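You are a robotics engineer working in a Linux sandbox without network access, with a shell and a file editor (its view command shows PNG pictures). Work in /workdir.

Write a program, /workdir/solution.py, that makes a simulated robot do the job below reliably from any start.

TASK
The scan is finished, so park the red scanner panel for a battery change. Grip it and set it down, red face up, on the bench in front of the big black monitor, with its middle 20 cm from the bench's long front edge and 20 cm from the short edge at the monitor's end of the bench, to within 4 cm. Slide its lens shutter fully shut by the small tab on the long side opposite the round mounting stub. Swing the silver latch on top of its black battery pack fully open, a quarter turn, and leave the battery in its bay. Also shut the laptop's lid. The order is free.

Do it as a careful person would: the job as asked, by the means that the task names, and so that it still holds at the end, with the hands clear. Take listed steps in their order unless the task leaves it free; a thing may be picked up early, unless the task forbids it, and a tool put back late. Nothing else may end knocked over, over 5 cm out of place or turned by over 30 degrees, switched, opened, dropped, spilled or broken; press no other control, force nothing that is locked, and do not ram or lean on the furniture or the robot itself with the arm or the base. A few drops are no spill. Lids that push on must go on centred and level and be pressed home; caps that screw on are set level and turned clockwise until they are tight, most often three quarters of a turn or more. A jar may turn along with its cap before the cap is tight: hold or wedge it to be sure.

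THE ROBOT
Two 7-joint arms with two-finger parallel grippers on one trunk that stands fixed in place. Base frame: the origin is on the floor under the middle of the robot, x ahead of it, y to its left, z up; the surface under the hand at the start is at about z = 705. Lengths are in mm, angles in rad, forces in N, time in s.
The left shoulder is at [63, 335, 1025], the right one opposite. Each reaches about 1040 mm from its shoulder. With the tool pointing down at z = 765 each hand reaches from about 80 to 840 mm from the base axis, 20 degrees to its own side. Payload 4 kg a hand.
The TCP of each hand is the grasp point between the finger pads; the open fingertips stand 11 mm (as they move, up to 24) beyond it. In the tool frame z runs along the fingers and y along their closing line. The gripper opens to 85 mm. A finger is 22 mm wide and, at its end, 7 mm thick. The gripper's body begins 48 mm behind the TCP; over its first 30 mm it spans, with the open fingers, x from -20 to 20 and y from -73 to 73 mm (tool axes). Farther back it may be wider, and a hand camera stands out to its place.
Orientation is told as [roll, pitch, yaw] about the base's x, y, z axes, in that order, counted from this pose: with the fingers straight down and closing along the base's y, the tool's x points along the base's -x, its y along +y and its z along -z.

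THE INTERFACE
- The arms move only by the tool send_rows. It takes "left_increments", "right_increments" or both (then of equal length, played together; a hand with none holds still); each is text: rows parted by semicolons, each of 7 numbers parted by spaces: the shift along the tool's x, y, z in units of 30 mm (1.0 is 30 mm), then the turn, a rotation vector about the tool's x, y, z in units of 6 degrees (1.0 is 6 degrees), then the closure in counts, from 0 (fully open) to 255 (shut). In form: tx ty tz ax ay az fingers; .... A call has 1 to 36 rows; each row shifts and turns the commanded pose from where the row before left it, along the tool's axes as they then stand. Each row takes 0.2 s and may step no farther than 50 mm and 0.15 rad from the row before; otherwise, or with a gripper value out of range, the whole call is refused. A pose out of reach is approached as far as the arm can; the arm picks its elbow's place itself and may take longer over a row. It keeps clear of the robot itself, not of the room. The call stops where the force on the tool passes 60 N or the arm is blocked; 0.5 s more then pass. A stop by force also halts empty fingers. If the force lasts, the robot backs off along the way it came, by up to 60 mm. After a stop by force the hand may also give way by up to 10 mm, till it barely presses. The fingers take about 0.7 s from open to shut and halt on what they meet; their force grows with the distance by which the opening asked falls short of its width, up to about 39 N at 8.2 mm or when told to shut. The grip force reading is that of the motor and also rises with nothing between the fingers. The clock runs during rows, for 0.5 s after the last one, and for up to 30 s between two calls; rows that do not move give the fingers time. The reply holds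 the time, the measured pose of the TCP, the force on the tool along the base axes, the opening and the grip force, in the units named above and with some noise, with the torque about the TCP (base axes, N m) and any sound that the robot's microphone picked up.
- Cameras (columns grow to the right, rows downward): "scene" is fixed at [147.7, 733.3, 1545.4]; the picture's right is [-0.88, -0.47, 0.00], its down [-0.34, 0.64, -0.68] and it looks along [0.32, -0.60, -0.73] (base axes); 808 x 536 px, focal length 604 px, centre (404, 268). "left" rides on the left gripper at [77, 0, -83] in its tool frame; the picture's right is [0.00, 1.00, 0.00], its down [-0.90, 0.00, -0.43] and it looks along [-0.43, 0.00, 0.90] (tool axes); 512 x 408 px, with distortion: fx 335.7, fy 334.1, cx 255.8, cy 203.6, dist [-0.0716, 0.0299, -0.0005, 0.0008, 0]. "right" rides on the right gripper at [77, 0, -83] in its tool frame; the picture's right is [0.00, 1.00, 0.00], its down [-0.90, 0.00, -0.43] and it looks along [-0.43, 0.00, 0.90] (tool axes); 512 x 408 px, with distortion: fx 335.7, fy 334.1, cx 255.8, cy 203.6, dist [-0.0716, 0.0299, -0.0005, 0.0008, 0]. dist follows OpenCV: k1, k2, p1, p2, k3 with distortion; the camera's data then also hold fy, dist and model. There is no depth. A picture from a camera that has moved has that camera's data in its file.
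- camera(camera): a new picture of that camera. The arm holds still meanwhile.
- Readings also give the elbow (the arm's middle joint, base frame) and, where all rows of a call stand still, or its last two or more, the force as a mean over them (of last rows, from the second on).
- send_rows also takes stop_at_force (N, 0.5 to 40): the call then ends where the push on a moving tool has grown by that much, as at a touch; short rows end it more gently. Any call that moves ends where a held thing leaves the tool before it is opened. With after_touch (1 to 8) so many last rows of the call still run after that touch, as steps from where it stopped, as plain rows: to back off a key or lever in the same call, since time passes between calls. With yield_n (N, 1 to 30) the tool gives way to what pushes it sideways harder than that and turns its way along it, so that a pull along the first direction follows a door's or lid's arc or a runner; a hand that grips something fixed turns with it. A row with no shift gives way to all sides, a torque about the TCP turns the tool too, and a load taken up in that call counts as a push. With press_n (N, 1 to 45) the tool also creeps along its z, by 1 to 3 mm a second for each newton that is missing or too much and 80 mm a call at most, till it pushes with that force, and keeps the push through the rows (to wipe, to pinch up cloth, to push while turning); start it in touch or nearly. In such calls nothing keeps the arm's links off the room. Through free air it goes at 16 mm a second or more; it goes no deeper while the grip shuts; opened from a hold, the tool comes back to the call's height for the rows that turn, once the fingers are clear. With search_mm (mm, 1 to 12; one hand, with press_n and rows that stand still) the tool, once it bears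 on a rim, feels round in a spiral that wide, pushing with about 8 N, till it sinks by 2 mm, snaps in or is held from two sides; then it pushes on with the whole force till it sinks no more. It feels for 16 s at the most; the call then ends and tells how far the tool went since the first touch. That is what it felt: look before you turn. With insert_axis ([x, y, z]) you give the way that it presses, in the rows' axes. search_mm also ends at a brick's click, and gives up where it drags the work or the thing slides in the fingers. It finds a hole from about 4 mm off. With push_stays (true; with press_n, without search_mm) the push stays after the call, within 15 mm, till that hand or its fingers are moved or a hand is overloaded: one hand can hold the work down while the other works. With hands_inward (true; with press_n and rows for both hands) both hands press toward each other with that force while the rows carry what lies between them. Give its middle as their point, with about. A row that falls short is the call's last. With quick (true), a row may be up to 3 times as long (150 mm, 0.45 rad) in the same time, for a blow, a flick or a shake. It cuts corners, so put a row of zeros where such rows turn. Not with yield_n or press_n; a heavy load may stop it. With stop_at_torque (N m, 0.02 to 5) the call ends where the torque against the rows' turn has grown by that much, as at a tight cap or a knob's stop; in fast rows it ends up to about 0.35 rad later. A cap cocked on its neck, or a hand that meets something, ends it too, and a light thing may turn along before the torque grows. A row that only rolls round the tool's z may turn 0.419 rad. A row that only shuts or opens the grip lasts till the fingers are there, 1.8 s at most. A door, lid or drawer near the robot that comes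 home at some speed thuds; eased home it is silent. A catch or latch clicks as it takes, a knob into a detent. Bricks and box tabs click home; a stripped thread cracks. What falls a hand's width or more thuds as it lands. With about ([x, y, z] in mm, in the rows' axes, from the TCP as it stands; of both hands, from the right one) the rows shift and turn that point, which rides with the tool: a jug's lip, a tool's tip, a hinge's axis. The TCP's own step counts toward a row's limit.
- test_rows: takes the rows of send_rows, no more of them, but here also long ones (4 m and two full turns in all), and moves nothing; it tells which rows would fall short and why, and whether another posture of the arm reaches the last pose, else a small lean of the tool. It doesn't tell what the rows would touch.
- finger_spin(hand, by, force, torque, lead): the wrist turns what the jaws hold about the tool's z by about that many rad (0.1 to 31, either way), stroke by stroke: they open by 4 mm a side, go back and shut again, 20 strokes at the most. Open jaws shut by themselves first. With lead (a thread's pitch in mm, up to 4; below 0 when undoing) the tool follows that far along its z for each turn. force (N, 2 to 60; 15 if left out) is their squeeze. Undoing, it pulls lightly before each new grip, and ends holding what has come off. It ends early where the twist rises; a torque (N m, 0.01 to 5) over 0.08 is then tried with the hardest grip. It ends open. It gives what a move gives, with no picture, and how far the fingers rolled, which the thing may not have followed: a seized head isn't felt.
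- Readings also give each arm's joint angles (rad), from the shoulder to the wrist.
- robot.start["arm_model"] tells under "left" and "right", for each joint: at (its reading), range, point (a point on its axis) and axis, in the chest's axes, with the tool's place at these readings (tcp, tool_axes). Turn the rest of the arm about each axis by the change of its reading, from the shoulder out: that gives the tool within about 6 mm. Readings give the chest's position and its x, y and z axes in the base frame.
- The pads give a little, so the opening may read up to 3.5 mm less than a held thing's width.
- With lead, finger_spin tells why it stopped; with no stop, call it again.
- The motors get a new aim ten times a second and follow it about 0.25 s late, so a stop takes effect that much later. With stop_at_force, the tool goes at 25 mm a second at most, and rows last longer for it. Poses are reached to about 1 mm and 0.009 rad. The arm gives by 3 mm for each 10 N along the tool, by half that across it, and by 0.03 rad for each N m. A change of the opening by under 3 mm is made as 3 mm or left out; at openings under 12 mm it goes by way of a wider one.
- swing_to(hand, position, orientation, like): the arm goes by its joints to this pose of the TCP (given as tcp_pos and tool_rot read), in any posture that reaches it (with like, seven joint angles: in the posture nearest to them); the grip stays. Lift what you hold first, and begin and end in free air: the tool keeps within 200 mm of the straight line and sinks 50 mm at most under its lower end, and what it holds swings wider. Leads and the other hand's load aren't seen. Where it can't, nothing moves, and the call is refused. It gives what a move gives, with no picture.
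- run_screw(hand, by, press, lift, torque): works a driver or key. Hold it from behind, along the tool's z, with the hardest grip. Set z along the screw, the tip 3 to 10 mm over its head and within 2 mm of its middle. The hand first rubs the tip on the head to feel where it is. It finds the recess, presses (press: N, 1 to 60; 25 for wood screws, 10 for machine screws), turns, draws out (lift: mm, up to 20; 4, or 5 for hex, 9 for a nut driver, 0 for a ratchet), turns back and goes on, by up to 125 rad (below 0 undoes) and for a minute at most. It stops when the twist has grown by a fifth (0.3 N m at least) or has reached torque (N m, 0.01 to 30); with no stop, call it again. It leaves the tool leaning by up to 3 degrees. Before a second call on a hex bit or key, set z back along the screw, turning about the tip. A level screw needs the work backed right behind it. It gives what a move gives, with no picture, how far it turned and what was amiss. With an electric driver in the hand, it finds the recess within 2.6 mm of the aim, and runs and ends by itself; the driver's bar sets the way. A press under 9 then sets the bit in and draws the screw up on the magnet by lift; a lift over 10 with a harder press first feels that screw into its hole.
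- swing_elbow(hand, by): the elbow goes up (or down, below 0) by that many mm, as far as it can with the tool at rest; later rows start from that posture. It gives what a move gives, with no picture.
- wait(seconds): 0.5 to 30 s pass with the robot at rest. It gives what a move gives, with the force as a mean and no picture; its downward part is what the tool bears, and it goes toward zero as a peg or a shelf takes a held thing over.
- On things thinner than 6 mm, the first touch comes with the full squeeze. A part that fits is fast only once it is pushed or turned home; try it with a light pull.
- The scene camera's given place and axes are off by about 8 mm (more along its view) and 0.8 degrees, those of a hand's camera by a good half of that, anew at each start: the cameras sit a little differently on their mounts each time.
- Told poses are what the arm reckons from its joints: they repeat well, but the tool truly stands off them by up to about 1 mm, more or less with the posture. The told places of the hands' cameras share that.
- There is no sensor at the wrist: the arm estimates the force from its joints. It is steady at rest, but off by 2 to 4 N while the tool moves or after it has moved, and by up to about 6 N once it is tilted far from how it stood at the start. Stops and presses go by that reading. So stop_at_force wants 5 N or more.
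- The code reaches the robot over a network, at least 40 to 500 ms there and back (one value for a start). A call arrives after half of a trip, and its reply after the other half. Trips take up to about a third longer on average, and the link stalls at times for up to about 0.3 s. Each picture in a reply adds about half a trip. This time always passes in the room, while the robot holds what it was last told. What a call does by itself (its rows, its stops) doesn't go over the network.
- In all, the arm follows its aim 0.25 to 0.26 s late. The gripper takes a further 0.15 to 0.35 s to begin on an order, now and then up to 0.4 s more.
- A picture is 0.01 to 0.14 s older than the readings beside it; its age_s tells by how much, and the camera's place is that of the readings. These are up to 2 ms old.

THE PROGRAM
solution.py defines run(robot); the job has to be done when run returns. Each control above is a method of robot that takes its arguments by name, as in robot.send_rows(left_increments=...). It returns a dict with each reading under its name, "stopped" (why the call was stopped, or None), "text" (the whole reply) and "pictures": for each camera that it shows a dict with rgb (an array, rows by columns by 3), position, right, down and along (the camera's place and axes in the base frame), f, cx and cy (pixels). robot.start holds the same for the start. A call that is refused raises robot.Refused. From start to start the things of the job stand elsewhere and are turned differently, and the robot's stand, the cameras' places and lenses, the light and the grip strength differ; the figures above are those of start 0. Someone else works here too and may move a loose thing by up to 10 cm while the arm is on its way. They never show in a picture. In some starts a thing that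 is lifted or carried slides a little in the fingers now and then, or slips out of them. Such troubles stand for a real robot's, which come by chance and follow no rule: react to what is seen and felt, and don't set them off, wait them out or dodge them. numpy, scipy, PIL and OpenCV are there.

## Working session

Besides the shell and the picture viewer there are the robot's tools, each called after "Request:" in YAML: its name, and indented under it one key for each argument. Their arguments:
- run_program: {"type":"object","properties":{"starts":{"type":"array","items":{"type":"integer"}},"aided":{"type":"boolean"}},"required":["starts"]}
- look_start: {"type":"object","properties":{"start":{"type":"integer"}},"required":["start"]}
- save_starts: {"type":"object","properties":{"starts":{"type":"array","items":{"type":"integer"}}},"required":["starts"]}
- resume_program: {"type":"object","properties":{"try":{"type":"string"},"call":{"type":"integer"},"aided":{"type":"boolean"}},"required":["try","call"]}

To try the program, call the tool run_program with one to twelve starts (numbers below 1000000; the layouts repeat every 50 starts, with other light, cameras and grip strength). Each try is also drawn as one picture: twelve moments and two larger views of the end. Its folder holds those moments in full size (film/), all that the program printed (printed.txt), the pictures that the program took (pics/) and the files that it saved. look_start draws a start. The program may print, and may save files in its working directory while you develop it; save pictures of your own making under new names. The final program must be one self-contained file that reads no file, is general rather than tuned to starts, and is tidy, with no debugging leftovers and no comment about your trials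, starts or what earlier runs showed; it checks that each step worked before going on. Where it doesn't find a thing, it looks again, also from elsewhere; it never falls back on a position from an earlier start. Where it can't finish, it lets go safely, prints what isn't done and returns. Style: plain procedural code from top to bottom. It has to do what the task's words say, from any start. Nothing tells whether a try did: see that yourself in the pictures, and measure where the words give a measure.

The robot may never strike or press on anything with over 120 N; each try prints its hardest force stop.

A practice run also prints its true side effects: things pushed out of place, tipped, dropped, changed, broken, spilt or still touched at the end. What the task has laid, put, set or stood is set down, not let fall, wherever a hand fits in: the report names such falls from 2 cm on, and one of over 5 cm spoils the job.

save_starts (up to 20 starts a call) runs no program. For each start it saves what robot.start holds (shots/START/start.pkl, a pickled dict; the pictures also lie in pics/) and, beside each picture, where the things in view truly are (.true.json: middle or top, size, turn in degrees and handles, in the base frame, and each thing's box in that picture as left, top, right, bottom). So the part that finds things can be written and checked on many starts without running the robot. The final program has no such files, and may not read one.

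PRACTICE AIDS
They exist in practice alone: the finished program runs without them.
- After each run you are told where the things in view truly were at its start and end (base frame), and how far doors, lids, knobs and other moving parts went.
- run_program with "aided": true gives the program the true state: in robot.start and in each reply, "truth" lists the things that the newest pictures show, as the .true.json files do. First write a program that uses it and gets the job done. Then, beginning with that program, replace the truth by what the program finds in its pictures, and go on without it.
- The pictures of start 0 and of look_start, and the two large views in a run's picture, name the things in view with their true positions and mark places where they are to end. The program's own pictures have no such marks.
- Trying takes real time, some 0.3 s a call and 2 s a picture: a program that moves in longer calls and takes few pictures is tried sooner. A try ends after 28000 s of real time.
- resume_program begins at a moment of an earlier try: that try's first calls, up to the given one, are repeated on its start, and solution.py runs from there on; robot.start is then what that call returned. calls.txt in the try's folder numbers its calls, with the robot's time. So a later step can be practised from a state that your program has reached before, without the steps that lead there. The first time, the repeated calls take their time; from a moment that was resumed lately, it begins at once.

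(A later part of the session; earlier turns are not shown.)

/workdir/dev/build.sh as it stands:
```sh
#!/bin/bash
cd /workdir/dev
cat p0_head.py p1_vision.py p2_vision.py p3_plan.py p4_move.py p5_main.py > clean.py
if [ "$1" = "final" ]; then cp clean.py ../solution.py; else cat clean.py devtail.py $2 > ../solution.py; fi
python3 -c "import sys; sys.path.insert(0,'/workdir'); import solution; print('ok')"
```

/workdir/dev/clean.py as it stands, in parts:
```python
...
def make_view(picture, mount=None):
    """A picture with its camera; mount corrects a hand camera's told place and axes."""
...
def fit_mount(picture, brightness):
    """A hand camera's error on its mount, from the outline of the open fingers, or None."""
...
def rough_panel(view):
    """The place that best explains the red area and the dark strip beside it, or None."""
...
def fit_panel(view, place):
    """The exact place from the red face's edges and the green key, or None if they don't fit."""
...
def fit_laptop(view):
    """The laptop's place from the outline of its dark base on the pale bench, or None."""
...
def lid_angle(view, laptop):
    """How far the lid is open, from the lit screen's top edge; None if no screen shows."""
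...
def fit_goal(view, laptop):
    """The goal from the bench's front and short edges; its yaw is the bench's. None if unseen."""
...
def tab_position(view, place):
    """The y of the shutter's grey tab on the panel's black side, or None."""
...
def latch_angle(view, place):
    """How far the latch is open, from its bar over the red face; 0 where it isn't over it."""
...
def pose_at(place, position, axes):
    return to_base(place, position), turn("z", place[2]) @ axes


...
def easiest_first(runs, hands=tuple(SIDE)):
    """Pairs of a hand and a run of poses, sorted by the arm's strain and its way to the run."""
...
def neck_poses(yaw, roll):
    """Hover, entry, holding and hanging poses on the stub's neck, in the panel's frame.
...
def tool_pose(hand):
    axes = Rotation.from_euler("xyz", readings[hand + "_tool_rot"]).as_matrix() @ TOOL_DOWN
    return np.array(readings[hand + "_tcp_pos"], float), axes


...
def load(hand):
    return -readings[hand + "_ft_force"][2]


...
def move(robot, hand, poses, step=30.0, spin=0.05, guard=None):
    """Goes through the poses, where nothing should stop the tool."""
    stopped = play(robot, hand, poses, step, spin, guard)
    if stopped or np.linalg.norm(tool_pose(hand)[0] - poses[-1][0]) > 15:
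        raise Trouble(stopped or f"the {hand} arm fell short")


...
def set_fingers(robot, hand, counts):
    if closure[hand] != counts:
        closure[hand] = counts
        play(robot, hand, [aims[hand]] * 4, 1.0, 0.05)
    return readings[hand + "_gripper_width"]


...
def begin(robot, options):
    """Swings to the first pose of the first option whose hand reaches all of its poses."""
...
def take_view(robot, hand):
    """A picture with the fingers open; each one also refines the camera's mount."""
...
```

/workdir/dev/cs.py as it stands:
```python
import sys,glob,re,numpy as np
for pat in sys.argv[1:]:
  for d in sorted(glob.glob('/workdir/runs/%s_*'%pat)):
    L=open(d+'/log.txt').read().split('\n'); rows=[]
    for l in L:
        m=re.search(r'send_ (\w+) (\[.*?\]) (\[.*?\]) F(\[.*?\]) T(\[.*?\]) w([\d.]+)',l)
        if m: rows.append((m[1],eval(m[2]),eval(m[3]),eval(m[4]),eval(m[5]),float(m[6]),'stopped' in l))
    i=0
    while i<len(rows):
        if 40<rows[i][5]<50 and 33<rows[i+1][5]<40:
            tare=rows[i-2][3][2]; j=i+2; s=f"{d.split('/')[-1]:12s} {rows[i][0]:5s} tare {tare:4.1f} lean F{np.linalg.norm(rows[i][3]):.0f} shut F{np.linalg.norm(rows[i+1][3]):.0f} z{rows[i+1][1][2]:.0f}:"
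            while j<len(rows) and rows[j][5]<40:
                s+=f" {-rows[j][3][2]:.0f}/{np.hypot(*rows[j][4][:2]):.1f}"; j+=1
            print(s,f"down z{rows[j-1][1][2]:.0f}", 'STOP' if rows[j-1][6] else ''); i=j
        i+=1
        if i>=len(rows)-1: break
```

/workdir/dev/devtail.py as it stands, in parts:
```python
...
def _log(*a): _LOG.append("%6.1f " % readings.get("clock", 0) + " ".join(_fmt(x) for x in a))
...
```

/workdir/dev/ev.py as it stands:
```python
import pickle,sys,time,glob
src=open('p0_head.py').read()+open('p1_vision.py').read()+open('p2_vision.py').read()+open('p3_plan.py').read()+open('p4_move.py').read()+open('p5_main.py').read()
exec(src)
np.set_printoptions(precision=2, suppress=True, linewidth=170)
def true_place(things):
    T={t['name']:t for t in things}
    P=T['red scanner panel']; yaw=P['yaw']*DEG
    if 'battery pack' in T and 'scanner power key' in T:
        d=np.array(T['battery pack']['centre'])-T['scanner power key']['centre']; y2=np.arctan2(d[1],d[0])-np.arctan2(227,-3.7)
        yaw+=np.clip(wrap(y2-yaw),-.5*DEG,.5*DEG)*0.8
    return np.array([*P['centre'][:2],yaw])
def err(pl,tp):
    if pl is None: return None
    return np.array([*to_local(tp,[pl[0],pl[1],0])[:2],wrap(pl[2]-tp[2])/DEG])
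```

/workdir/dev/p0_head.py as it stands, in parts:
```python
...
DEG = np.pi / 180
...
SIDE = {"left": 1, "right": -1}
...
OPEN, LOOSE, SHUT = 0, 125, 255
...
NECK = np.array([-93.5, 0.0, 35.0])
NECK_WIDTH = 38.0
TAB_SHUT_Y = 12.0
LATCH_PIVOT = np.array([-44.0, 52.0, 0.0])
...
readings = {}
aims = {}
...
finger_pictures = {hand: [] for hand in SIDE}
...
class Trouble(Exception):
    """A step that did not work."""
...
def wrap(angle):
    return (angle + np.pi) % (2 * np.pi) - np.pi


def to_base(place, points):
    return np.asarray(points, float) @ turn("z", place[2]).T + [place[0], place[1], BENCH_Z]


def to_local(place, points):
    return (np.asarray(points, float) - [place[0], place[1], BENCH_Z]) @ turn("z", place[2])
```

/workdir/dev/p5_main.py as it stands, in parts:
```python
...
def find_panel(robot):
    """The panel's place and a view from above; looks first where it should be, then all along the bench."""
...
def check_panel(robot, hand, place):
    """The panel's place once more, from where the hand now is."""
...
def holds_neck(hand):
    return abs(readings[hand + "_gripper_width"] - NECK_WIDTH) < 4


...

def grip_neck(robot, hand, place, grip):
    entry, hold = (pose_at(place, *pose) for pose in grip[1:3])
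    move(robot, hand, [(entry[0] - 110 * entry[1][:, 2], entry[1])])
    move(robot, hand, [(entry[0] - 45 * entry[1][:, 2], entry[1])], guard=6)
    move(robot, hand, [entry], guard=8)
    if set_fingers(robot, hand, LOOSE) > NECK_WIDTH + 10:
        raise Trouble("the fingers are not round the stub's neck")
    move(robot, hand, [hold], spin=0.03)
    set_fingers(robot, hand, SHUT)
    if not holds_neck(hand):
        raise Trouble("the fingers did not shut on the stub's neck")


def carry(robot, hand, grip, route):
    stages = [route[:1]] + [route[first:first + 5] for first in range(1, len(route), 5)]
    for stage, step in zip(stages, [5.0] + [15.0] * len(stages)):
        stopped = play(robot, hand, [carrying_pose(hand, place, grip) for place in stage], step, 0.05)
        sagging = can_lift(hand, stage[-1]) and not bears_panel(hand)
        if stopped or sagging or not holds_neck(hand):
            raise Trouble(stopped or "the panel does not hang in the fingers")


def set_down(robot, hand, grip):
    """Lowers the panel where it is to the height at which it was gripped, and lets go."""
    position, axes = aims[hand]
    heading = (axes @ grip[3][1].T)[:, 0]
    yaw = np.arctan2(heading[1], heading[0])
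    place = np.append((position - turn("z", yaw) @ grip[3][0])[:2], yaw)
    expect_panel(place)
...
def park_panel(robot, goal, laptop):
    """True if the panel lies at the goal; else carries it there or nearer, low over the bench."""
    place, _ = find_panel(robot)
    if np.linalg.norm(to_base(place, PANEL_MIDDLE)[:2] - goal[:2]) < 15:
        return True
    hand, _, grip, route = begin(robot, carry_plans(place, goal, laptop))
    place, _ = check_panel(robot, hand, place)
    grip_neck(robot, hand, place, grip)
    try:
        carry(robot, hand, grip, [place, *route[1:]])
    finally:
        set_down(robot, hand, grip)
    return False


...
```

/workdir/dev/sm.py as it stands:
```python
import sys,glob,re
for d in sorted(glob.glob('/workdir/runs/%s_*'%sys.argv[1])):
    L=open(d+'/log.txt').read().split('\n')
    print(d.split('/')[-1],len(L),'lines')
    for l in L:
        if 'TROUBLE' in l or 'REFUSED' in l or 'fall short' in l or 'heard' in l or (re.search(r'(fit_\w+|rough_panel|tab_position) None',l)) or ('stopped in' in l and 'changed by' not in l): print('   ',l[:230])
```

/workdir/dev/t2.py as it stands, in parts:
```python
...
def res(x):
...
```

Request:
run_program:
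  starts: [8,12,13,15,17,18,19,20,23,29]
  aided: true

```text
start 8: the program ran to its end; ended at 327 s after 123 calls; force stops 0; side effects: none; picture: runs/013_start8/film.png
truly, at the start (base frame, mm): red scanner panel middle [415.0, -267.0, 755.0], turned 91.0 degrees; bench space in front of the monitor top [420.0, 230.0, 705.0], turned -90.0 degrees; lens shutter middle [391.0, -142.0, 742.0], slid to 34.0 (shut 0.0, open 34.0); battery latch middle [331.0, -313.0, 811.0], turned to 0.0 degrees (shut 0.0, open 90.0); laptop lid middle [870.0, 143.0, 877.0], turned to 75.0 degrees (shut 0.0, open 110.0)
truly, at the end (base frame, mm): red scanner panel middle [410.0, 196.0, 755.0], turned 91.0 degrees; lens shutter middle [422.0, 322.0, 742.0], slid to -0.0 (shut 0.0, open 34.0); battery latch middle [358.0, 183.0, 811.0], turned to 90.0 degrees (shut 0.0, open 90.0); laptop lid middle [767.0, 139.0, 747.0], turned to -0.0 degrees (shut 0.0, open 110.0)
truly, parts that move: lens shutter slides from 0 (shut) to 34 (open) mm: 34 at the start, -0 to 34 on the way, -0 at the end; battery latch turns from 0 (shut) to 90 (open) degrees: 0 at the start, 0 to 90 on the way, 90 at the end; laptop lid turns from 0 (shut) to 110 (open) degrees: 75 at the start, -0 to 75 on the way, -0 at the end; laptop space key slides from 0 (shut) to 2 (open) mm: -0 at the start, -0 to -0 on the way, -0 at the end; laptop enter key slides from 0 (shut) to 2 (open) mm: -0 at the start, -0 to -0 on the way, -0 at the end; laptop escape key slides from 0 (shut) to 2 (open) mm: -0 at the start, -0 to -0 on the way, -0 at the end; laptop power key slides from 0 (shut) to 2 (open) mm: -0 at the start, -0 to -0 on the way, -0 at the end; keyboard enter key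 slides from 0 (shut) to 2 (open) mm: -0 at the start, -0 to -0 on the way, -0 at the end
park_panel: the panel does not hang in the fingers
All done.

start 12: the program ran to its end; ended at 322 s after 109 calls; force stops 0; side effects: none; picture: runs/013_start12/film.png
truly, at the start (base frame, mm): red scanner panel middle [386.0, -268.0, 755.0], turned -163.0 degrees; bench space in front of the monitor top [420.0, 330.0, 705.0], turned -90.0 degrees; lens shutter middle [272.0, -326.0, 742.0], slid to 34.0 (shut 0.0, open 34.0); battery latch middle [454.0, -336.0, 811.0], turned to 0.0 degrees (shut 0.0, open 90.0); laptop lid middle [870.0, 243.0, 877.0], turned to 75.0 degrees (shut 0.0, open 110.0); scanner scan key middle [399.0, -178.0, 775.0], slid to -0.0 (shut 0.0, open 2.0); scanner power key middle [387.0, -140.0, 775.0], slid to -0.0 (shut 0.0, open 2.0); battery pack middle [460.0, -355.0, 789.0], turned -163.0 degrees
truly, at the end (base frame, mm): red scanner panel middle [413.0, 327.0, 755.0], turned -90.0 degrees; lens shutter middle [399.0, 201.0, 742.0], slid to 0.0 (shut 0.0, open 34.0); battery latch middle [466.0, 339.0, 811.0], turned to 90.0 degrees (shut 0.0, open 90.0); laptop lid middle [767.0, 239.0, 747.0], turned to -0.0 degrees (shut 0.0, open 110.0)
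truly, parts that move: lens shutter slides from 0 (shut) to 34 (open) mm: 34 at the start, -0 to 34 on the way, 0 at the end; battery latch turns from 0 (shut) to 90 (open) degrees: 0 at the start, 0 to 90 on the way, 90 at the end; laptop lid turns from 0 (shut) to 110 (open) degrees: 75 at the start, -0 to 75 on the way, -0 at the end; scanner scan key slides from 0 (shut) to 2 (open) mm: -0 at the start, -0 to -0 on the way, -0 at the end; scanner power key slides from 0 (shut) to 2 (open) mm: -0 at the start, -0 to -0 on the way, -0 at the end; laptop space key slides from 0 (shut) to 2 (open) mm: -0 at the start, -0 to -0 on the way, -0 at the end; laptop enter key slides from 0 (shut) to 2 (open) mm: -0 at the start, -0 to -0 on the way, -0 at the end; laptop escape key slides from 0 (shut) to 2 (open) mm: -0 at the start, -0 to -0 on the way, -0 at the end
All done.

start 13: the program ran to its end; ended at 284 s after 109 calls; force stops 0; side effects: none; picture: runs/013_start13/film.png
truly, at the start (base frame, mm): red scanner panel middle [394.0, -229.0, 755.0], turned 165.0 degrees; bench space in front of the monitor top [470.0, 330.0, 705.0], turned -90.0 degrees; lens shutter middle [267.0, -216.0, 742.0], slid to 34.0 (shut 0.0, open 34.0); battery latch middle [415.0, -322.0, 811.0], turned to 0.0 degrees (shut 0.0, open 90.0); laptop lid middle [920.0, 244.0, 877.0], turned to 75.0 degrees (shut 0.0, open 110.0); battery pack middle [410.0, -341.0, 789.0], turned 165.0 degrees; scanner scan key middle [453.0, -159.0, 775.0], slid to -0.0 (shut 0.0, open 2.0); scanner power key middle [463.0, -121.0, 775.0], slid to -0.0 (shut 0.0, open 2.0)
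truly, at the end (base frame, mm): red scanner panel middle [466.0, 297.0, 755.0], turned 90.0 degrees; lens shutter middle [479.0, 422.0, 742.0], slid to -0.0 (shut 0.0, open 34.0); battery latch middle [413.0, 285.0, 811.0], turned to 90.0 degrees (shut 0.0, open 90.0); laptop lid middle [817.0, 239.0, 747.0], turned to -0.0 degrees (shut 0.0, open 110.0)
truly, parts that move: lens shutter slides from 0 (shut) to 34 (open) mm: 34 at the start, -0 to 34 on the way, -0 at the end; battery latch turns from 0 (shut) to 90 (open) degrees: 0 at the start, 0 to 90 on the way, 90 at the end; laptop lid turns from 0 (shut) to 110 (open) degrees: 75 at the start, -0 to 75 on the way, -0 at the end; scanner scan key slides from 0 (shut) to 2 (open) mm: -0 at the start, -0 to -0 on the way, -0 at the end; scanner power key slides from 0 (shut) to 2 (open) mm: -0 at the start, -0 to -0 on the way, -0 at the end; laptop space key slides from 0 (shut) to 2 (open) mm: -0 at the start, -0 to -0 on the way, -0 at the end; laptop enter key slides from 0 (shut) to 2 (open) mm: -0 at the start, -0 to -0 on the way, -0 at the end; laptop escape key slides from 0 (shut) to 2 (open) mm: -0 at the start, -0 to -0 on the way, -0 at the end
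All done.

start 15: the program ran to its end; ended at 220 s after 88 calls; force stops 0; side effects: none; picture: runs/013_start15/film.png
truly, at the start (base frame, mm): red scanner panel middle [357.0, -121.0, 755.0], turned -85.0 degrees; bench space in front of the monitor top [420.0, 230.0, 705.0], turned -90.0 degrees; lens shutter middle [389.0, -244.0, 742.0], slid to 34.0 (shut 0.0, open 34.0); battery latch middle [438.0, -69.0, 811.0], turned to 0.0 degrees (shut 0.0, open 90.0); laptop lid middle [870.0, 143.0, 877.0], turned to 75.0 degrees (shut 0.0, open 110.0); scanner scan key middle [272.0, -88.0, 775.0], slid to -0.0 (shut 0.0, open 2.0); battery pack middle [458.0, -67.0, 789.0], turned -85.0 degrees; scanner power key middle [232.0, -92.0, 775.0], slid to -0.0 (shut 0.0, open 2.0)
truly, at the end (base frame, mm): red scanner panel middle [413.0, 226.0, 755.0], turned -90.0 degrees; lens shutter middle [398.0, 100.0, 742.0], slid to 0.0 (shut 0.0, open 34.0); battery latch middle [465.0, 237.0, 811.0], turned to 90.0 degrees (shut 0.0, open 90.0); laptop lid middle [767.0, 139.0, 747.0], turned to -0.0 degrees (shut 0.0, open 110.0)
truly, parts that move: lens shutter slides from 0 (shut) to 34 (open) mm: 34 at the start, -0 to 34 on the way, 0 at the end; battery latch turns from 0 (shut) to 90 (open) degrees: 0 at the start, 0 to 90 on the way, 90 at the end; laptop lid turns from 0 (shut) to 110 (open) degrees: 75 at the start, -0 to 75 on the way, -0 at the end; scanner scan key slides from 0 (shut) to 2 (open) mm: -0 at the start, -0 to -0 on the way, -0 at the end; scanner power key slides from 0 (shut) to 2 (open) mm: -0 at the start, -0 to -0 on the way, -0 at the end; laptop space key slides from 0 (shut) to 2 (open) mm: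 -0 at the start, -0 to -0 on the way, -0 at the end; laptop enter key slides from 0 (shut) to 2 (open) mm: -0 at the start, -0 to -0 on the way, -0 at the end; laptop escape key slides from 0 (shut) to 2 (open) mm: -0 at the start, -0 to -0 on the way, -0 at the end
All done.

start 17: the program ran to its end; ended at 297 s after 109 calls; force stops 0; side effects: none; picture: runs/013_start17/film.png
truly, at the start (base frame, mm): red scanner panel middle [483.0, -39.0, 755.0], turned -179.0 degrees; bench space in front of the monitor top [470.0, 280.0, 705.0], turned -90.0 degrees; lens shutter middle [358.0, -63.0, 742.0], slid to 34.0 (shut 0.0, open 34.0); battery latch middle [530.0, -123.0, 811.0], turned to 0.0 degrees (shut 0.0, open 90.0); laptop lid middle [920.0, 193.0, 877.0], turned to 75.0 degrees (shut 0.0, open 110.0); battery pack middle [530.0, -144.0, 789.0], turned -179.0 degrees; scanner power key middle [520.0, 83.0, 775.0], slid to -0.0 (shut 0.0, open 2.0)
truly, at the end (base frame, mm): red scanner panel middle [470.0, 274.0, 755.0], turned -91.0 degrees; lens shutter middle [455.0, 148.0, 742.0], slid to 0.0 (shut 0.0, open 34.0); battery latch middle [522.0, 285.0, 811.0], turned to 90.0 degrees (shut 0.0, open 90.0); laptop lid middle [817.0, 189.0, 747.0], turned to -0.0 degrees (shut 0.0, open 110.0)
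truly, parts that move: lens shutter slides from 0 (shut) to 34 (open) mm: 34 at the start, -0 to 34 on the way, 0 at the end; battery latch turns from 0 (shut) to 90 (open) degrees: 0 at the start, 0 to 90 on the way, 90 at the end; laptop lid turns from 0 (shut) to 110 (open) degrees: 75 at the start, -0 to 75 on the way, -0 at the end; scanner power key slides from 0 (shut) to 2 (open) mm: -0 at the start, -0 to -0 on the way, -0 at the end; scanner scan key slides from 0 (shut) to 2 (open) mm: -0 at the start, -0 to -0 on the way, -0 at the end; laptop space key slides from 0 (shut) to 2 (open) mm: -0 at the start, -0 to -0 on the way, -0 at the end; laptop enter key slides from 0 (shut) to 2 (open) mm: -0 at the start, -0 to -0 on the way, -0 at the end; laptop escape key slides from 0 (shut) to 2 (open) mm: -0 at the start, -0 to -0 on the way, -0 at the end
All done.

start 18: the program ran to its end; ended at 305 s after 107 calls; force stops 0; side effects: none; picture: runs/013_start18/film.png
truly, at the start (base frame, mm): red scanner panel middle [407.0, -263.0, 755.0], turned -5.0 degrees; bench space in front of the monitor top [470.0, 280.0, 705.0], turned -90.0 degrees; lens shutter middle [534.0, -254.0, 742.0], slid to 34.0 (shut 0.0, open 34.0); battery latch middle [370.0, -175.0, 811.0], turned to 0.0 degrees (shut 0.0, open 90.0); laptop lid middle [920.0, 194.0, 877.0], turned to 75.0 degrees (shut 0.0, open 110.0); battery pack middle [372.0, -155.0, 789.0], turned -5.0 degrees; scanner scan key middle [360.0, -341.0, 775.0], slid to -0.0 (shut 0.0, open 2.0); scanner power key middle [356.0, -381.0, 775.0], slid to -0.0 (shut 0.0, open 2.0)
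truly, at the end (base frame, mm): red scanner panel middle [461.0, 280.0, 755.0], turned -91.0 degrees; lens shutter middle [445.0, 155.0, 742.0], slid to 0.0 (shut 0.0, open 34.0); battery latch middle [514.0, 291.0, 811.0], turned to 90.0 degrees (shut 0.0, open 90.0); laptop lid middle [817.0, 189.0, 747.0], turned to -0.0 degrees (shut 0.0, open 110.0)
truly, parts that move: lens shutter slides from 0 (shut) to 34 (open) mm: 34 at the start, -0 to 34 on the way, 0 at the end; battery latch turns from 0 (shut) to 90 (open) degrees: 0 at the start, 0 to 90 on the way, 90 at the end; laptop lid turns from 0 (shut) to 110 (open) degrees: 75 at the start, -0 to 75 on the way, -0 at the end; scanner scan key slides from 0 (shut) to 2 (open) mm: -0 at the start, -0 to -0 on the way, -0 at the end; scanner power key slides from 0 (shut) to 2 (open) mm: -0 at the start, -0 to -0 on the way, -0 at the end; laptop space key slides from 0 (shut) to 2 (open) mm: -0 at the start, -0 to -0 on the way, -0 at the end; laptop enter key slides from 0 (shut) to 2 (open) mm: -0 at the start, -0 to -0 on the way, -0 at the end; laptop escape key slides from 0 (shut) to 2 (open) mm: -0 at the start, -0 to -0 on the way, -0 at the end
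All done.

start 19: the program ran to its end; ended at 294 s after 109 calls; force stops 0; side effects: none; picture: runs/013_start19/film.png
truly, at the start (base frame, mm): red scanner panel middle [454.0, -302.0, 755.0], turned -78.0 degrees; bench space in front of the monitor top [470.0, 280.0, 705.0], turned -90.0 degrees; lens shutter middle [500.0, -421.0, 742.0], slid to 34.0 (shut 0.0, open 34.0); battery latch middle [528.0, -242.0, 811.0], turned to 0.0 degrees (shut 0.0, open 90.0); laptop lid middle [920.0, 193.0, 877.0], turned to 75.0 degrees (shut 0.0, open 110.0); scanner power key middle [327.0, -288.0, 775.0], slid to -0.0 (shut 0.0, open 2.0); scanner scan key middle [366.0, -280.0, 775.0], slid to -0.0 (shut 0.0, open 2.0)
truly, at the end (base frame, mm): red scanner panel middle [460.0, 279.0, 755.0], turned -92.0 degrees; lens shutter middle [442.0, 154.0, 742.0], slid to 0.0 (shut 0.0, open 34.0); battery latch middle [513.0, 289.0, 811.0], turned to 90.0 degrees (shut 0.0, open 90.0); laptop lid middle [817.0, 189.0, 747.0], turned to -0.0 degrees (shut 0.0, open 110.0)
truly, parts that move: lens shutter slides from 0 (shut) to 34 (open) mm: 34 at the start, -0 to 34 on the way, 0 at the end; battery latch turns from 0 (shut) to 90 (open) degrees: 0 at the start, 0 to 90 on the way, 90 at the end; laptop lid turns from 0 (shut) to 110 (open) degrees: 75 at the start, -0 to 75 on the way, -0 at the end; scanner power key slides from 0 (shut) to 2 (open) mm: -0 at the start, -0 to -0 on the way, -0 at the end; scanner scan key slides from 0 (shut) to 2 (open) mm: -0 at the start, -0 to -0 on the way, -0 at the end; laptop space key slides from 0 (shut) to 2 (open) mm: -0 at the start, -0 to -0 on the way, -0 at the end; laptop enter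 key slides from 0 (shut) to 2 (open) mm: -0 at the start, -0 to -0 on the way, -0 at the end; laptop escape key slides from 0 (shut) to 2 (open) mm: -0 at the start, -0 to -0 on the way, -0 at the end
All done.

start 20: the program ran to its end; ended at 322 s after 124 calls; force stops 0; side effects: none; picture: runs/013_start20/film.png
truly, at the start (base frame, mm): red scanner panel middle [406.0, -269.0, 755.0], turned -173.0 degrees; bench space in front of the monitor top [420.0, 280.0, 705.0], turned -90.0 degrees; lens shutter middle [284.0, -306.0, 742.0], slid to 34.0 (shut 0.0, open 34.0); battery latch middle [461.0, -348.0, 811.0], turned to 0.0 degrees (shut 0.0, open 90.0); laptop lid middle [870.0, 193.0, 877.0], turned to 75.0 degrees (shut 0.0, open 110.0)
truly, at the end (base frame, mm): red scanner panel middle [411.0, 273.0, 755.0], turned -92.0 degrees; lens shutter middle [395.0, 148.0, 742.0], slid to 0.0 (shut 0.0, open 34.0); battery latch middle [464.0, 284.0, 811.0], turned to 90.0 degrees (shut 0.0, open 90.0); laptop lid middle [767.0, 189.0, 747.0], turned to -0.0 degrees (shut 0.0, open 110.0)
truly, parts that move: lens shutter slides from 0 (shut) to 34 (open) mm: 34 at the start, -0 to 34 on the way, 0 at the end; battery latch turns from 0 (shut) to 90 (open) degrees: 0 at the start, 0 to 90 on the way, 90 at the end; laptop lid turns from 0 (shut) to 110 (open) degrees: 75 at the start, -0 to 75 on the way, -0 at the end; laptop space key slides from 0 (shut) to 2 (open) mm: -0 at the start, -0 to -0 on the way, -0 at the end; laptop enter key slides from 0 (shut) to 2 (open) mm: -0 at the start, -0 to -0 on the way, -0 at the end; laptop escape key slides from 0 (shut) to 2 (open) mm: -0 at the start, -0 to -0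 on the way, -0 at the end; laptop power key slides from 0 (shut) to 2 (open) mm: -0 at the start, -0 to -0 on the way, -0 at the end; keyboard enter key slides from 0 (shut) to 2 (open) mm: -0 at the start, -0 to -0 on the way, -0 at the end
park_panel: the panel does not hang in the fingers
All done.

start 23: the program ran to its end; ended at 310 s after 109 calls; force stops 0; side effects: none; picture: runs/013_start23/film.png
truly, at the start (base frame, mm): red scanner panel middle [383.0, -382.0, 755.0], turned -98.0 degrees; bench space in front of the monitor top [470.0, 230.0, 705.0], turned -90.0 degrees; lens shutter middle [386.0, -509.0, 742.0], slid to 34.0 (shut 0.0, open 34.0); battery latch middle [474.0, -350.0, 811.0], turned to 0.0 degrees (shut 0.0, open 90.0); laptop lid middle [920.0, 143.0, 877.0], turned to 75.0 degrees (shut 0.0, open 110.0); battery pack middle [493.0, -353.0, 789.0], turned -98.0 degrees; scanner scan key middle [308.0, -331.0, 775.0], slid to -0.0 (shut 0.0, open 2.0); scanner power key middle [268.0, -325.0, 775.0], slid to -0.0 (shut 0.0, open 2.0)
truly, at the end (base frame, mm): red scanner panel middle [459.0, 221.0, 755.0], turned -89.0 degrees; lens shutter middle [448.0, 96.0, 742.0], slid to 0.0 (shut 0.0, open 34.0); battery latch middle [511.0, 234.0, 811.0], turned to 90.0 degrees (shut 0.0, open 90.0); laptop lid middle [817.0, 139.0, 747.0], turned to -0.0 degrees (shut 0.0, open 110.0)
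truly, parts that move: lens shutter slides from 0 (shut) to 34 (open) mm: 34 at the start, -0 to 34 on the way, 0 at the end; battery latch turns from 0 (shut) to 90 (open) degrees: 0 at the start, 0 to 90 on the way, 90 at the end; laptop lid turns from 0 (shut) to 110 (open) degrees: 75 at the start, -0 to 75 on the way, -0 at the end; scanner scan key slides from 0 (shut) to 2 (open) mm: -0 at the start, -0 to -0 on the way, -0 at the end; scanner power key slides from 0 (shut) to 2 (open) mm: -0 at the start, -0 to -0 on the way, -0 at the end; laptop space key slides from 0 (shut) to 2 (open) mm: -0 at the start, -0 to -0 on the way, -0 at the end; laptop enter key slides from 0 (shut) to 2 (open) mm: -0 at the start, -0 to -0 on the way, -0 at the end; laptop escape key slides from 0 (shut) to 2 (open) mm: -0 at the start, -0 to -0 on the way, -0 at the end
All done.

start 29: the program ran to its end; ended at 288 s after 109 calls; force stops 0; side effects: none; picture: runs/013_start29/film.png
truly, at the start (base frame, mm): red scanner panel middle [399.0, -448.0, 755.0], turned -174.0 degrees; bench space in front of the monitor top [420.0, 230.0, 705.0], turned -90.0 degrees; lens shutter middle [277.0, -482.0, 742.0], slid to 34.0 (shut 0.0, open 34.0); battery latch middle [453.0, -527.0, 811.0], turned to 0.0 degrees (shut 0.0, open 90.0); laptop lid middle [870.0, 143.0, 877.0], turned to 75.0 degrees (shut 0.0, open 110.0)
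truly, at the end (base frame, mm): red scanner panel middle [413.0, 225.0, 755.0], turned -90.0 degrees; lens shutter middle [401.0, 100.0, 742.0], slid to 0.0 (shut 0.0, open 34.0); battery latch middle [465.0, 238.0, 811.0], turned to 90.0 degrees (shut 0.0, open 90.0); laptop lid middle [767.0, 139.0, 747.0], turned to -0.0 degrees (shut 0.0, open 110.0)
truly, parts that move: lens shutter slides from 0 (shut) to 34 (open) mm: 34 at the start, -0 to 34 on the way, 0 at the end; battery latch turns from 0 (shut) to 90 (open) degrees: 0 at the start, 0 to 90 on the way, 90 at the end; laptop lid turns from 0 (shut) to 110 (open) degrees: 75 at the start, -0 to 75 on the way, -0 at the end; laptop space key slides from 0 (shut) to 2 (open) mm: -0 at the start, -0 to -0 on the way, -0 at the end; laptop enter key slides from 0 (shut) to 2 (open) mm: -0 at the start, -0 to -0 on the way, -0 at the end; laptop escape key slides from 0 (shut) to 2 (open) mm: -0 at the start, -0 to -0 on the way, -0 at the end; laptop power key slides from 0 (shut) to 2 (open) mm: -0 at the start, -0 to -0 on the way, -0 at the end; keyboard enter key slides from 0 (shut) to 2 (open) mm: -0 at the start, -0 to -0 on the way, -0 at the end
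All done.
```

```bash
cd /workdir && python3 dev/sm.py 013; python3 dev/cs.py 013 | grep "start8\|start20\|start18\|start17"; python3 - <<'EOF'
import glob,re
# did the panel move between looks without a grip in between?
for d in sorted(glob.glob('/workdir/runs/01[123]_*')):
    last=None
    for l in open(d+'/log.txt'):
        m=re.search(r'camera \d+ \w+ truth \[\s*([-\d.]+)\s+([-\d.]+)',l)
        if re.search(r'send_.* w3[5-9]',l): last=None
        if m:
            p=(float(m[1]),float(m[2]))
            if last and max(abs(p[0]-last[0]),abs(p[1]-last[1]))>3: print(d[-11:],l[:8],last,p)
            last=p
EOF
```

```text
013_start12 195 lines
     287.3   send_ left [479.9, 333.7, 836.6] [-0.002, -0.002, 1.558] F[0.7, -0.3, -0.3] T[-0.06, 0.0, -0.05] w0.0 q[-0.   0.5  0.   1.9 -0.   0.7  1.6] 7 stopped in row 13 (left hand): the force on the tool changed by as much as was 
013_start13 195 lines
     254.8   send_ left [398.9, 291.7, 836.7] [-0.009, -0.002, -1.581] F[-0.3, -0.2, 0.5] T[0.01, 0.19, 0.13] w0.0 q[ 0.1  0.4  0.   2.1 -0.   0.6 -1.6] 7 stopped in row 16 (left hand): the force on the tool changed by as much as was 
013_start15 167 lines
     191.9   send_ left [479.8, 231.2, 836.9] [-0.009, 0.0, 1.567] F[1.4, 0.8, -0.3] T[0.02, 0.07, 0.01] w0.0 q[ 0.2  0.6  0.   1.9 -0.   0.7  1.3] 7 stopped in row 13 (left hand): the force on the tool changed by as much as was asked
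013_start17 195 lines
      85.1     fit_panel None
     265.1   send_ left [536.7, 276.5, 837.3] [-0.009, 0.0, 1.559] F[2.9, 0.4, -0.6] T[-0.17, 0.28, 0.05] w0.0 q[ 0.1  0.6 -0.   1.7  0.   0.8  1.4] 7 stopped in row 15 (left hand): the force on the tool changed by as much as was aske
013_start18 190 lines
     273.1   send_ left [528.6, 285.5, 836.8] [-0.003, 0.002, 1.536] F[1.4, 0.9, 0.0] T[-0.13, -0.03, 0.02] w0.0 q[ 0.1  0.6 -0.   1.7  0.   0.8  1.5] 7 stopped in row 14 (left hand): the force on the tool changed by as much as was as
013_start19 195 lines
     263.1   send_ left [527.7, 282.4, 836.6] [-0.01, -0.002, 1.536] F[1.1, 3.3, 1.2] T[-0.59, 0.24, 0.07] w0.0 q[ 0.1  0.6 -0.   1.7  0.   0.8  1.5] 7 stopped in row 12 (left hand): the force on the tool changed by as much as was ask
013_start20 217 lines
     119.6 TROUBLE park_panel the panel does not hang in the fingers
     291.5   send_ left [478.3, 276.8, 837.5] [-0.007, -0.002, 1.543] F[-0.3, -1.4, -0.3] T[0.35, -0.11, 0.05] w0.0 q[0.1 0.5 0.  1.9 0.  0.7 1.5] 7 stopped in row 13 (left hand): the force on the tool changed by as much as was asked;
013_start23 195 lines
     274.5   send_ left [526.3, 228.9, 837.3] [0.0, 0.004, 1.585] F[1.2, 0.6, -0.5] T[-0.04, -0.07, 0.07] w0.0 q[ 0.2  0.6 -0.   1.7  0.   0.8  1.3] 7 stopped in row 11 (left hand): the force on the tool changed by as much as was aske
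013_start29 195 lines
     261.6   send_ left [479.8, 233.4, 836.8] [-0.011, -0.004, 1.58] F[1.3, -0.8, 0.5] T[0.17, 0.12, -0.04] w0.0 q[ 0.2  0.6 -0.   1.9  0.   0.7  1.3] 7 stopped in row 16 (left hand): the force on the tool changed by as much as was as
013_start8 213 lines
     180.1 TROUBLE park_panel the panel does not hang in the fingers
     294.0   send_ left [343.6, 187.7, 836.3] [-0.009, 0.0, -1.569] F[-0.2, 0.3, 0.2] T[-0.37, 0.12, -0.03] w0.0 q[ 0.5  0.4  0.   2.2 -0.   0.6 -2. ] 7 stopped in row 16 (left hand): the force on the tool changed by as much as was as
013_start17  right tare  1.5 lean F1 shut F2 z736: 21/2.4 20/2.2 22/2.6 20/2.4 21/2.3 10/0.6 down z738 
013_start17  left  tare -0.5 lean F5 shut F6 z738: 23/2.0 22/2.2 21/2.5 22/2.6 21/2.3 -4/1.0 down z740 
013_start18  right tare  1.1 lean F3 shut F8 z742: 17/1.7 18/2.1 21/2.2 20/2.3 23/2.1 8/0.8 down z744 
013_start18  left  tare  0.5 lean F6 shut F4 z738: 22/2.1 21/2.5 22/2.3 21/2.3 21/2.2 2/0.3 down z740 
013_start20  right tare -1.4 lean F5 shut F7 z738: 6/0.1 2/0.1 down z762 STOP
013_start20  right tare -0.6 lean F6 shut F7 z738: 24/2.0 25/2.2 24/2.4 24/2.2 23/2.3 1/1.2 down z740 
013_start20  left  tare -0.4 lean F3 shut F4 z737: 21/2.4 22/2.4 23/2.4 21/2.6 22/2.6 2/1.7 down z738 
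013_start8   right tare  2.0 lean F2 shut F2 z737: 20/2.0 20/2.1 21/2.0 21/1.8 21/2.1 9/1.7 down z739 
013_start8   left  tare  1.0 lean F6 shut F6 z737: 20/2.3 17/1.2 12/0.2 down z752 STOP
013_start8   left  tare  1.1 lean F1 shut F4 z737: 20/2.5 20/2.5 22/2.5 22/2.3 20/2.6 19/1.8 down z745 STOP
```

```bash
cd /workdir && python3 - <<'EOF'
import glob,pickle,numpy as np
for d in sorted(glob.glob('/workdir/runs/01[123]_*')):
    D=pickle.load(open(d+'/log.pkl','rb'))
    first={t['name']:t for t in D['start']['truth']}; out=[]
    for i,v in enumerate(D['views']):
        for t in v['truth']:
            k='centre' if 'centre' in t else 'top'
            n=t['name']
            if n not in first: first[n]=t; continue
            if any(w in n for w in ('scanner','battery','shutter')) and i>5: continue
            if n=='laptop lid': continue
            dd=np.linalg.norm(np.subtract(t[k],first[n][k]))
            if dd>3: out.append((i,n,round(dd))); first[n]=t
    print(d[-11:],out)
print(sorted(first))
EOF
tail -5 runs/013_start8/printed.txt
```

```text
011_start10 []
011_start24 []
/011_start7 []
/012_start0 []
/012_start1 []
012_start11 []
012_start14 []
012_start16 []
/012_start2 []
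/012_start3 []
/012_start5 []
/012_start6 []
/012_start9 []
013_start12 []
013_start13 []
013_start15 []
013_start17 []
013_start18 []
013_start19 []
013_start20 []
013_start23 []
013_start29 []
/013_start8 []
['battery latch', 'battery pack', 'bench space in front of the monitor', 'laptop lid', 'lens shutter', 'red scanner panel', 'scanner power key', 'scanner scan key']
park_panel: the panel does not hang in the fingers
All done.
```

```bash
cd /workdir/dev && cat > rp.py <<'EOF'
"""replay logged views with perturbations"""
exec(open('ev.py').read())
import re
from multiprocessing import Pool
rng=np.random.default_rng(1)
def perturb(rgb,kind):
    a=np.asarray(rgb,np.float32)
    if kind=='dark': a=a*0.6
    if kind=='bright': a=a*1.35
    if kind=='warm': a=a*[1.12,1,0.85]
    if kind=='cool': a=a*[0.88,1,1.15]
    if kind=='green': a=a*[0.94,1.07,0.94]
    if kind=='blur': a=cv2.GaussianBlur(a,(0,0),1.2)
    if kind=='noise': a=a+rng.normal(0,6,a.shape)
    return np.clip(a,0,255).astype(np.uint8)
def one(arg):
    d,kind=arg
    D=pickle.load(open(d+'/log.pkl','rb')); calls={}; idx=None
    for l in open(d+'/log.txt'):
        m=re.search(r'camera (\d+)',l)
        if m: idx=int(m[1]); calls[idx]=[]
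        m=re.match(r'\s*[\d.]+     (fit_laptop|fit_goal|lid_angle|rough_panel|fit_panel|tab_position|latch_angle) (.*)',l)
        if m: calls[idx].append((m[1],m[2]))
    fp={h:[perturb(D['start']['pictures'][h]['rgb'],kind).astype(np.float32).max(2)] for h in SIDE}; mt={h:np.zeros(6) for h in SIDE}
    T={t['name']:t for t in D['start']['truth']}; res=[]; laptop=None; place=None
    for i,v in enumerate(D['views']):
        T.update({t['name']:t for t in v['truth']})
        h=v['hand']; p=dict(v['pic'],rgb=perturb(v['pic']['rgb'],kind)); fp[h].append(p['rgb'].astype(np.float32).max(2))
        m=fit_mount(p,np.mean(fp[h],0))
        if m is not None: mt[h]=m
        res.append(('mount',i,m is not None,None))
        view=make_view(p,mt[h]); names=[c[0] for c in calls[i]]
        for n,old in calls[i]:
            if n=='fit_laptop':
                r=fit_laptop(view); pv=T['laptop lid']['pivot']
                res.append((n,i,r is not None,None if r is None else np.linalg.norm(r[:2]-pv[:2]))); laptop=r if r is not None else np.array([pv[0],pv[1],3*DEG])
            if n=='fit_goal':
                r=fit_goal(view,laptop); B=np.array(T['bench space in front of the monitor']['top'][:2])-[10,20]
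                res.append((n,i,r is not None,None if r is None else np.linalg.norm(r[:2]-B)))
            if n=='lid_angle':
                r=lid_angle(view,laptop); now=T['laptop lid']['now']
                res.append(('lid_open' if now>30 else 'lid_shut',i,(r is None)==(now<30),None if r is None else abs(r/DEG-now)))
                r=fit_laptop(view); pv=T['laptop lid']['pivot']
                res.append(('refit_open' if now>30 else 'refit_shut',i,r is not None,None if r is None else np.linalg.norm(r[:2]-pv[:2])))
            if n=='rough_panel' and old!='None':
                r=rough_panel(view); tp=true_place(T.values()); e=err(r,tp)
                res.append((n,i,r is not None and abs(e[2])<20,None if r is None else np.linalg.norm(e[:2]))); place=r if r is not None else tp
            if n=='fit_panel' and old!='None':
                tp=true_place(T.values()); r=fit_panel(view,place if 'rough_panel' in names else tp+[2,-2,.01]); e=err(r,tp)
                res.append((n if 'rough_panel' in names else 'check_tab' if 'tab_position' in names else 'check',i,r is not None,None if r is None else np.linalg.norm(e[:2]))); place=r if r is not None else tp
            if n=='tab_position':
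                r=tab_position(view,place); now=T['lens shutter']['now']
                res.append(('tab_open' if now>5 else 'tab_shut',i,r is not None,None if r is None else abs(r-12-now)))
            if n=='latch_angle':
                r=latch_angle(view,place)/DEG; now=T['battery latch']['now']
                res.append(('latch_open' if now>5 else 'latch_shut',i,(r>85)==(now>85),abs(r-now)))
    return [(d[-11:],)+r for r in res]
if __name__=='__main__':
    dirs=[d for p in sys.argv[1].split(',') for d in sorted(glob.glob('../runs/%s_*'%p))]
    for kind in sys.argv[2:]:
        with Pool() as P: R=sum(P.map(one,[(d,kind) for d in dirs]),[])
        print('==',kind)
        for n in dict.fromkeys(r[1] for r in R):
            rr=[r for r in R if r[1]==n]; e=[r[4] for r in rr if r[4] is not None and r[3]]; bad=[(r[0].split('start')[1],r[2]) for r in rr if not r[3]]
            if kind=='none' or bad or (e and max(e)>{'fit_laptop':16,'refit_open':16,'refit_shut':16,'fit_goal':14,'rough_panel':14,'latch_open':4,'lid_open':4,'tab_shut':1.8}.get(n,5)): print(f'  {n:12s} n={len(rr)} mean {np.mean(e) if e else 0:.1f} max {max(e) if e else 0:.1f} bad {len(bad)} {bad[:8]}')
EOF
nproc; time OMP_NUM_THREADS=1 OPENBLAS_NUM_THREADS=1 python3 rp.py 011,012,013 none
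```

```text
2
== none
  mount        n=477 mean 0.0 max 0.0 bad 0 []
  fit_laptop   n=23 mean 9.2 max 15.3 bad 0 []
  fit_goal     n=23 mean 4.4 max 11.4 bad 0 []
  lid_open     n=23 mean 0.3 max 0.9 bad 0 []
  refit_open   n=23 mean 8.5 max 13.0 bad 8 [('10', 2), ('7', 2), ('11', 2), ('3', 2), ('6', 2), ('12', 2), ('20', 2), ('23', 2)]
  lid_shut     n=23 mean 0.0 max 0.0 bad 0 []
  refit_shut   n=23 mean 0.0 max 0.0 bad 23 [('10', 3), ('24', 3), ('7', 3), ('0', 3), ('1', 3), ('11', 3), ('14', 3), ('16', 3)]
  rough_panel  n=249 mean 3.5 max 8.6 bad 1 [('0', 4)]
  fit_panel    n=246 mean 2.5 max 6.6 bad 0 []
  check        n=67 mean 2.1 max 6.1 bad 0 []
  check_tab    n=69 mean 2.3 max 6.5 bad 0 []
  tab_open     n=23 mean 0.5 max 1.0 bad 0 []
  tab_shut     n=46 mean 0.3 max 0.6 bad 0 []
  latch_shut   n=23 mean 0.0 max 0.0 bad 0 []
  latch_open   n=46 mean 0.9 max 2.7 bad 0 []
real	3m38.034s
user	4m10.065s
sys	2m37.042s
```

```bash
cd /workdir/dev && export MALLOC_TRIM_THRESHOLD_=2000000000 MALLOC_MMAP_THRESHOLD_=2000000000 OMP_NUM_THREADS=1 OPENBLAS_NUM_THREADS=1; (python3 -u rp.py 012 dark bright warm cool green blur noise > /tmp/rp.txt 2>&1 &) ; cd /workdir && python3 - <<'EOF'
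import glob,re,numpy as np
for d in sorted(glob.glob('/workdir/runs/01[123]_*')):
    L=open(d+'/log.txt').read().split('\n'); out=[]
    for i,l in enumerate(L):
        m=re.search(r'camera (\d+) (\w+) truth \[\s*([-\d.]+)\s+([-\d.]+).*?\] ([-\d.]+)',l)
        if m:
            t=np.array([float(m[3]),float(m[4])]); yaw=float(m[5]); k=m[1]; h=m[2]; rough=False
        if 'rough_panel' in l: rough=True
        m=re.search(r'fit_panel \[\s*([-\d.]+)\s+([-\d.]+)\s+([-\d.]+)',l)
        if m and not rough and 'send_' in L[i+1]+L[i+2]:
            e=np.array([float(m[1]),float(m[2])])-t; c,s=np.cos(np.radians(yaw)),np.sin(np.radians(yaw))
            out.append(f"{h[0]}({e[0]*c+e[1]*s:.1f},{-e[0]*s+e[1]*c:.1f})")
    print(d[-7:],' '.join(out))
EOF
```

```text
start10 l(0.6,-0.7) l(2.6,1.1) l(1.9,-0.2)
start24 l(-1.0,-2.1) r(-1.3,0.1) l(-0.0,0.1) l(0.6,-1.3) l(0.6,-0.7)
_start7 r(1.1,-0.0) l(-5.9,-1.7) l(2.4,-1.0) l(1.8,-0.9)
_start0 l(-1.2,-0.7) l(-1.4,-0.8) l(-1.8,-0.5)
_start1 r(-0.7,0.3) l(-2.5,-0.4) l(-3.5,5.4) l(-2.3,3.1)
start11 r(-2.1,-3.4) r(-3.1,-1.4) l(-0.5,-1.9) l(-4.8,-0.0) l(-5.3,-0.3)
start14 l(1.8,-0.3) l(-0.9,-3.6) l(-1.4,-2.3)
start16 l(-1.5,-2.1) l(0.8,-2.0) l(0.3,-1.4)
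_start2 r(-2.7,-0.7) l(-0.9,0.7) l(2.2,2.1) l(2.3,1.1)
_start3 r(-1.0,-0.5) l(-1.9,2.8) l(0.1,3.2) l(-0.1,2.6)
_start5 r(-1.0,0.2) l(2.0,0.9) l(2.2,0.8) l(-1.1,-0.5) l(-0.1,-0.4)
_start6 r(-1.7,-0.3) l(-1.0,-2.4) l(-1.2,-0.5)
_start9 l(-1.9,0.8) l(-1.0,0.6) l(-1.7,0.3)
start12 r(-4.0,-1.3) l(-2.7,-1.0) l(-2.3,-0.8) l(-1.7,-1.3)
start13 r(0.8,-0.8) l(-2.8,1.0) l(1.1,2.1) l(0.1,1.6)
start15 l(-0.8,0.4) l(0.3,-0.3) l(-0.0,-0.4)
start17 r(-0.9,0.9) l(-2.8,2.0) l(3.9,0.6) l(2.9,0.7)
start18 r(-1.9,1.1) l(-1.9,-2.3) l(-1.5,0.8) l(-2.3,-0.3)
start19 r(-2.6,2.0) l(-0.3,-1.8) l(0.6,0.5) l(0.2,-0.2)
start20 r(-2.5,0.9) r(-2.2,0.5) l(0.4,-1.4) l(0.2,0.0) l(0.1,-0.8)
start23 r(-4.4,-0.7) l(1.0,1.3) l(-1.4,-1.2) l(-0.7,-0.5)
start29 r(-3.6,-1.1) l(-1.5,1.8) l(-2.2,1.5) l(-2.1,1.7)
_start8 r(-1.0,1.0) l(-0.6,1.5) l(-0.1,1.2) l(-1.0,0.9) l(-1.9,0.2)
```

```bash
cd /workdir/dev && python3 - <<'EOF'
s=open('p5_main.py').read()
i=s.index('def grip_neck'); j=s.index('def carry(')
s=s[:i]+'''def grip_neck(robot, hand, place, grip):
    """Shuts the fingers on the stub's neck; gives the panel's place as last seen and felt."""
    def above_entry(height):
        position, axes = pose_at(place, *grip[1])
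        return [(position - height * axes[:, 2], axes)]

    place, _ = check_panel(robot, hand, place)
    move(robot, hand, above_entry(125))
    place, _ = check_panel(robot, hand, place)
    move(robot, hand, above_entry(45), guard=6)
    for _ in range(4):
        move(robot, hand, above_entry(0), guard=8)
        width = set_fingers(robot, hand, LOOSE)
        if width < NECK_WIDTH + 9:
            break
        set_fingers(robot, hand, OPEN)
        on_flange = width > (FLANGE_WIDTH + COLLAR_WIDTH) / 2
        place = np.append(to_base(place, [3 if on_flange else -3, 0, 0])[:2], place[2])
    else:
        raise Trouble("the fingers are not round the stub's neck")
    move(robot, hand, [pose_at(place, *grip[2])], spin=0.03)
    set_fingers(robot, hand, SHUT)
    if not holds_neck(hand):
        raise Trouble("the fingers did not shut on the stub's neck")
    return place


'''+s[j:]
s=s.replace("""    place, _ = check_panel(robot, hand, place)
    grip_neck(robot, hand, place, grip)
""","""    place = grip_neck(robot, hand, place, grip)
""")
open('p5_main.py','w').write(s)
s=open('p0_head.py').read()
s=s.replace("NECK_WIDTH = 38.0\n","NECK_WIDTH, COLLAR_WIDTH, FLANGE_WIDTH = 38.0, 54.0, 64.0\n")
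open('p0_head.py','w').write(s)
EOF
cat > x3.py <<'EOF'
def _run(robot):
    readings.update(robot.start)
    for hand in SIDE:
        aims[hand] = tool_pose(hand)
        finger_pictures[hand].append(np.asarray(robot.start["pictures"][hand]["rgb"], np.float32).max(2))
    place,_=find_panel(robot)
    T={t['name']:t for t in robot.start['truth']}; P=T['red scanner panel']; tp=np.array([*P['centre'][:2],P['yaw']*DEG])
    for yaw in (0,np.pi):
      for roll in (0,18*DEG):
        grip=neck_poses(yaw,roll)
        try: hand,_=begin(robot,easiest_first([[pose_at(place,*p) for p in grip[:2]]],['right']))
        except Trouble: continue
        for hgt in (200,150,125,100):
            p,a=pose_at(place,*grip[1]); move(robot,hand,[(p-hgt*a[:,2],a)])
            r=fit_panel(take_view(robot,hand),place)
            _log('RES',round(yaw),round(roll/DEG),hgt,None if r is None else np.r_[to_local(tp,[r[0],r[1],0])[:2],wrap(r[2]-tp[2])/DEG].round(1))
        if yaw==0 and roll==0:
            for dx in (-10,-8,-6,-4,4,6,8,10):
                move(robot,hand,[pose_at(tp,grip[1][0]+[dx,0,0],grip[1][1])],guard=8)
                _log('RES dx',dx,set_fingers(robot,hand,LOOSE)); set_fingers(robot,hand,OPEN)
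        move(robot,hand,[pose_at(place,*grip[0])])
EOF
./build.sh dev x3.py
```

```text
ok
```

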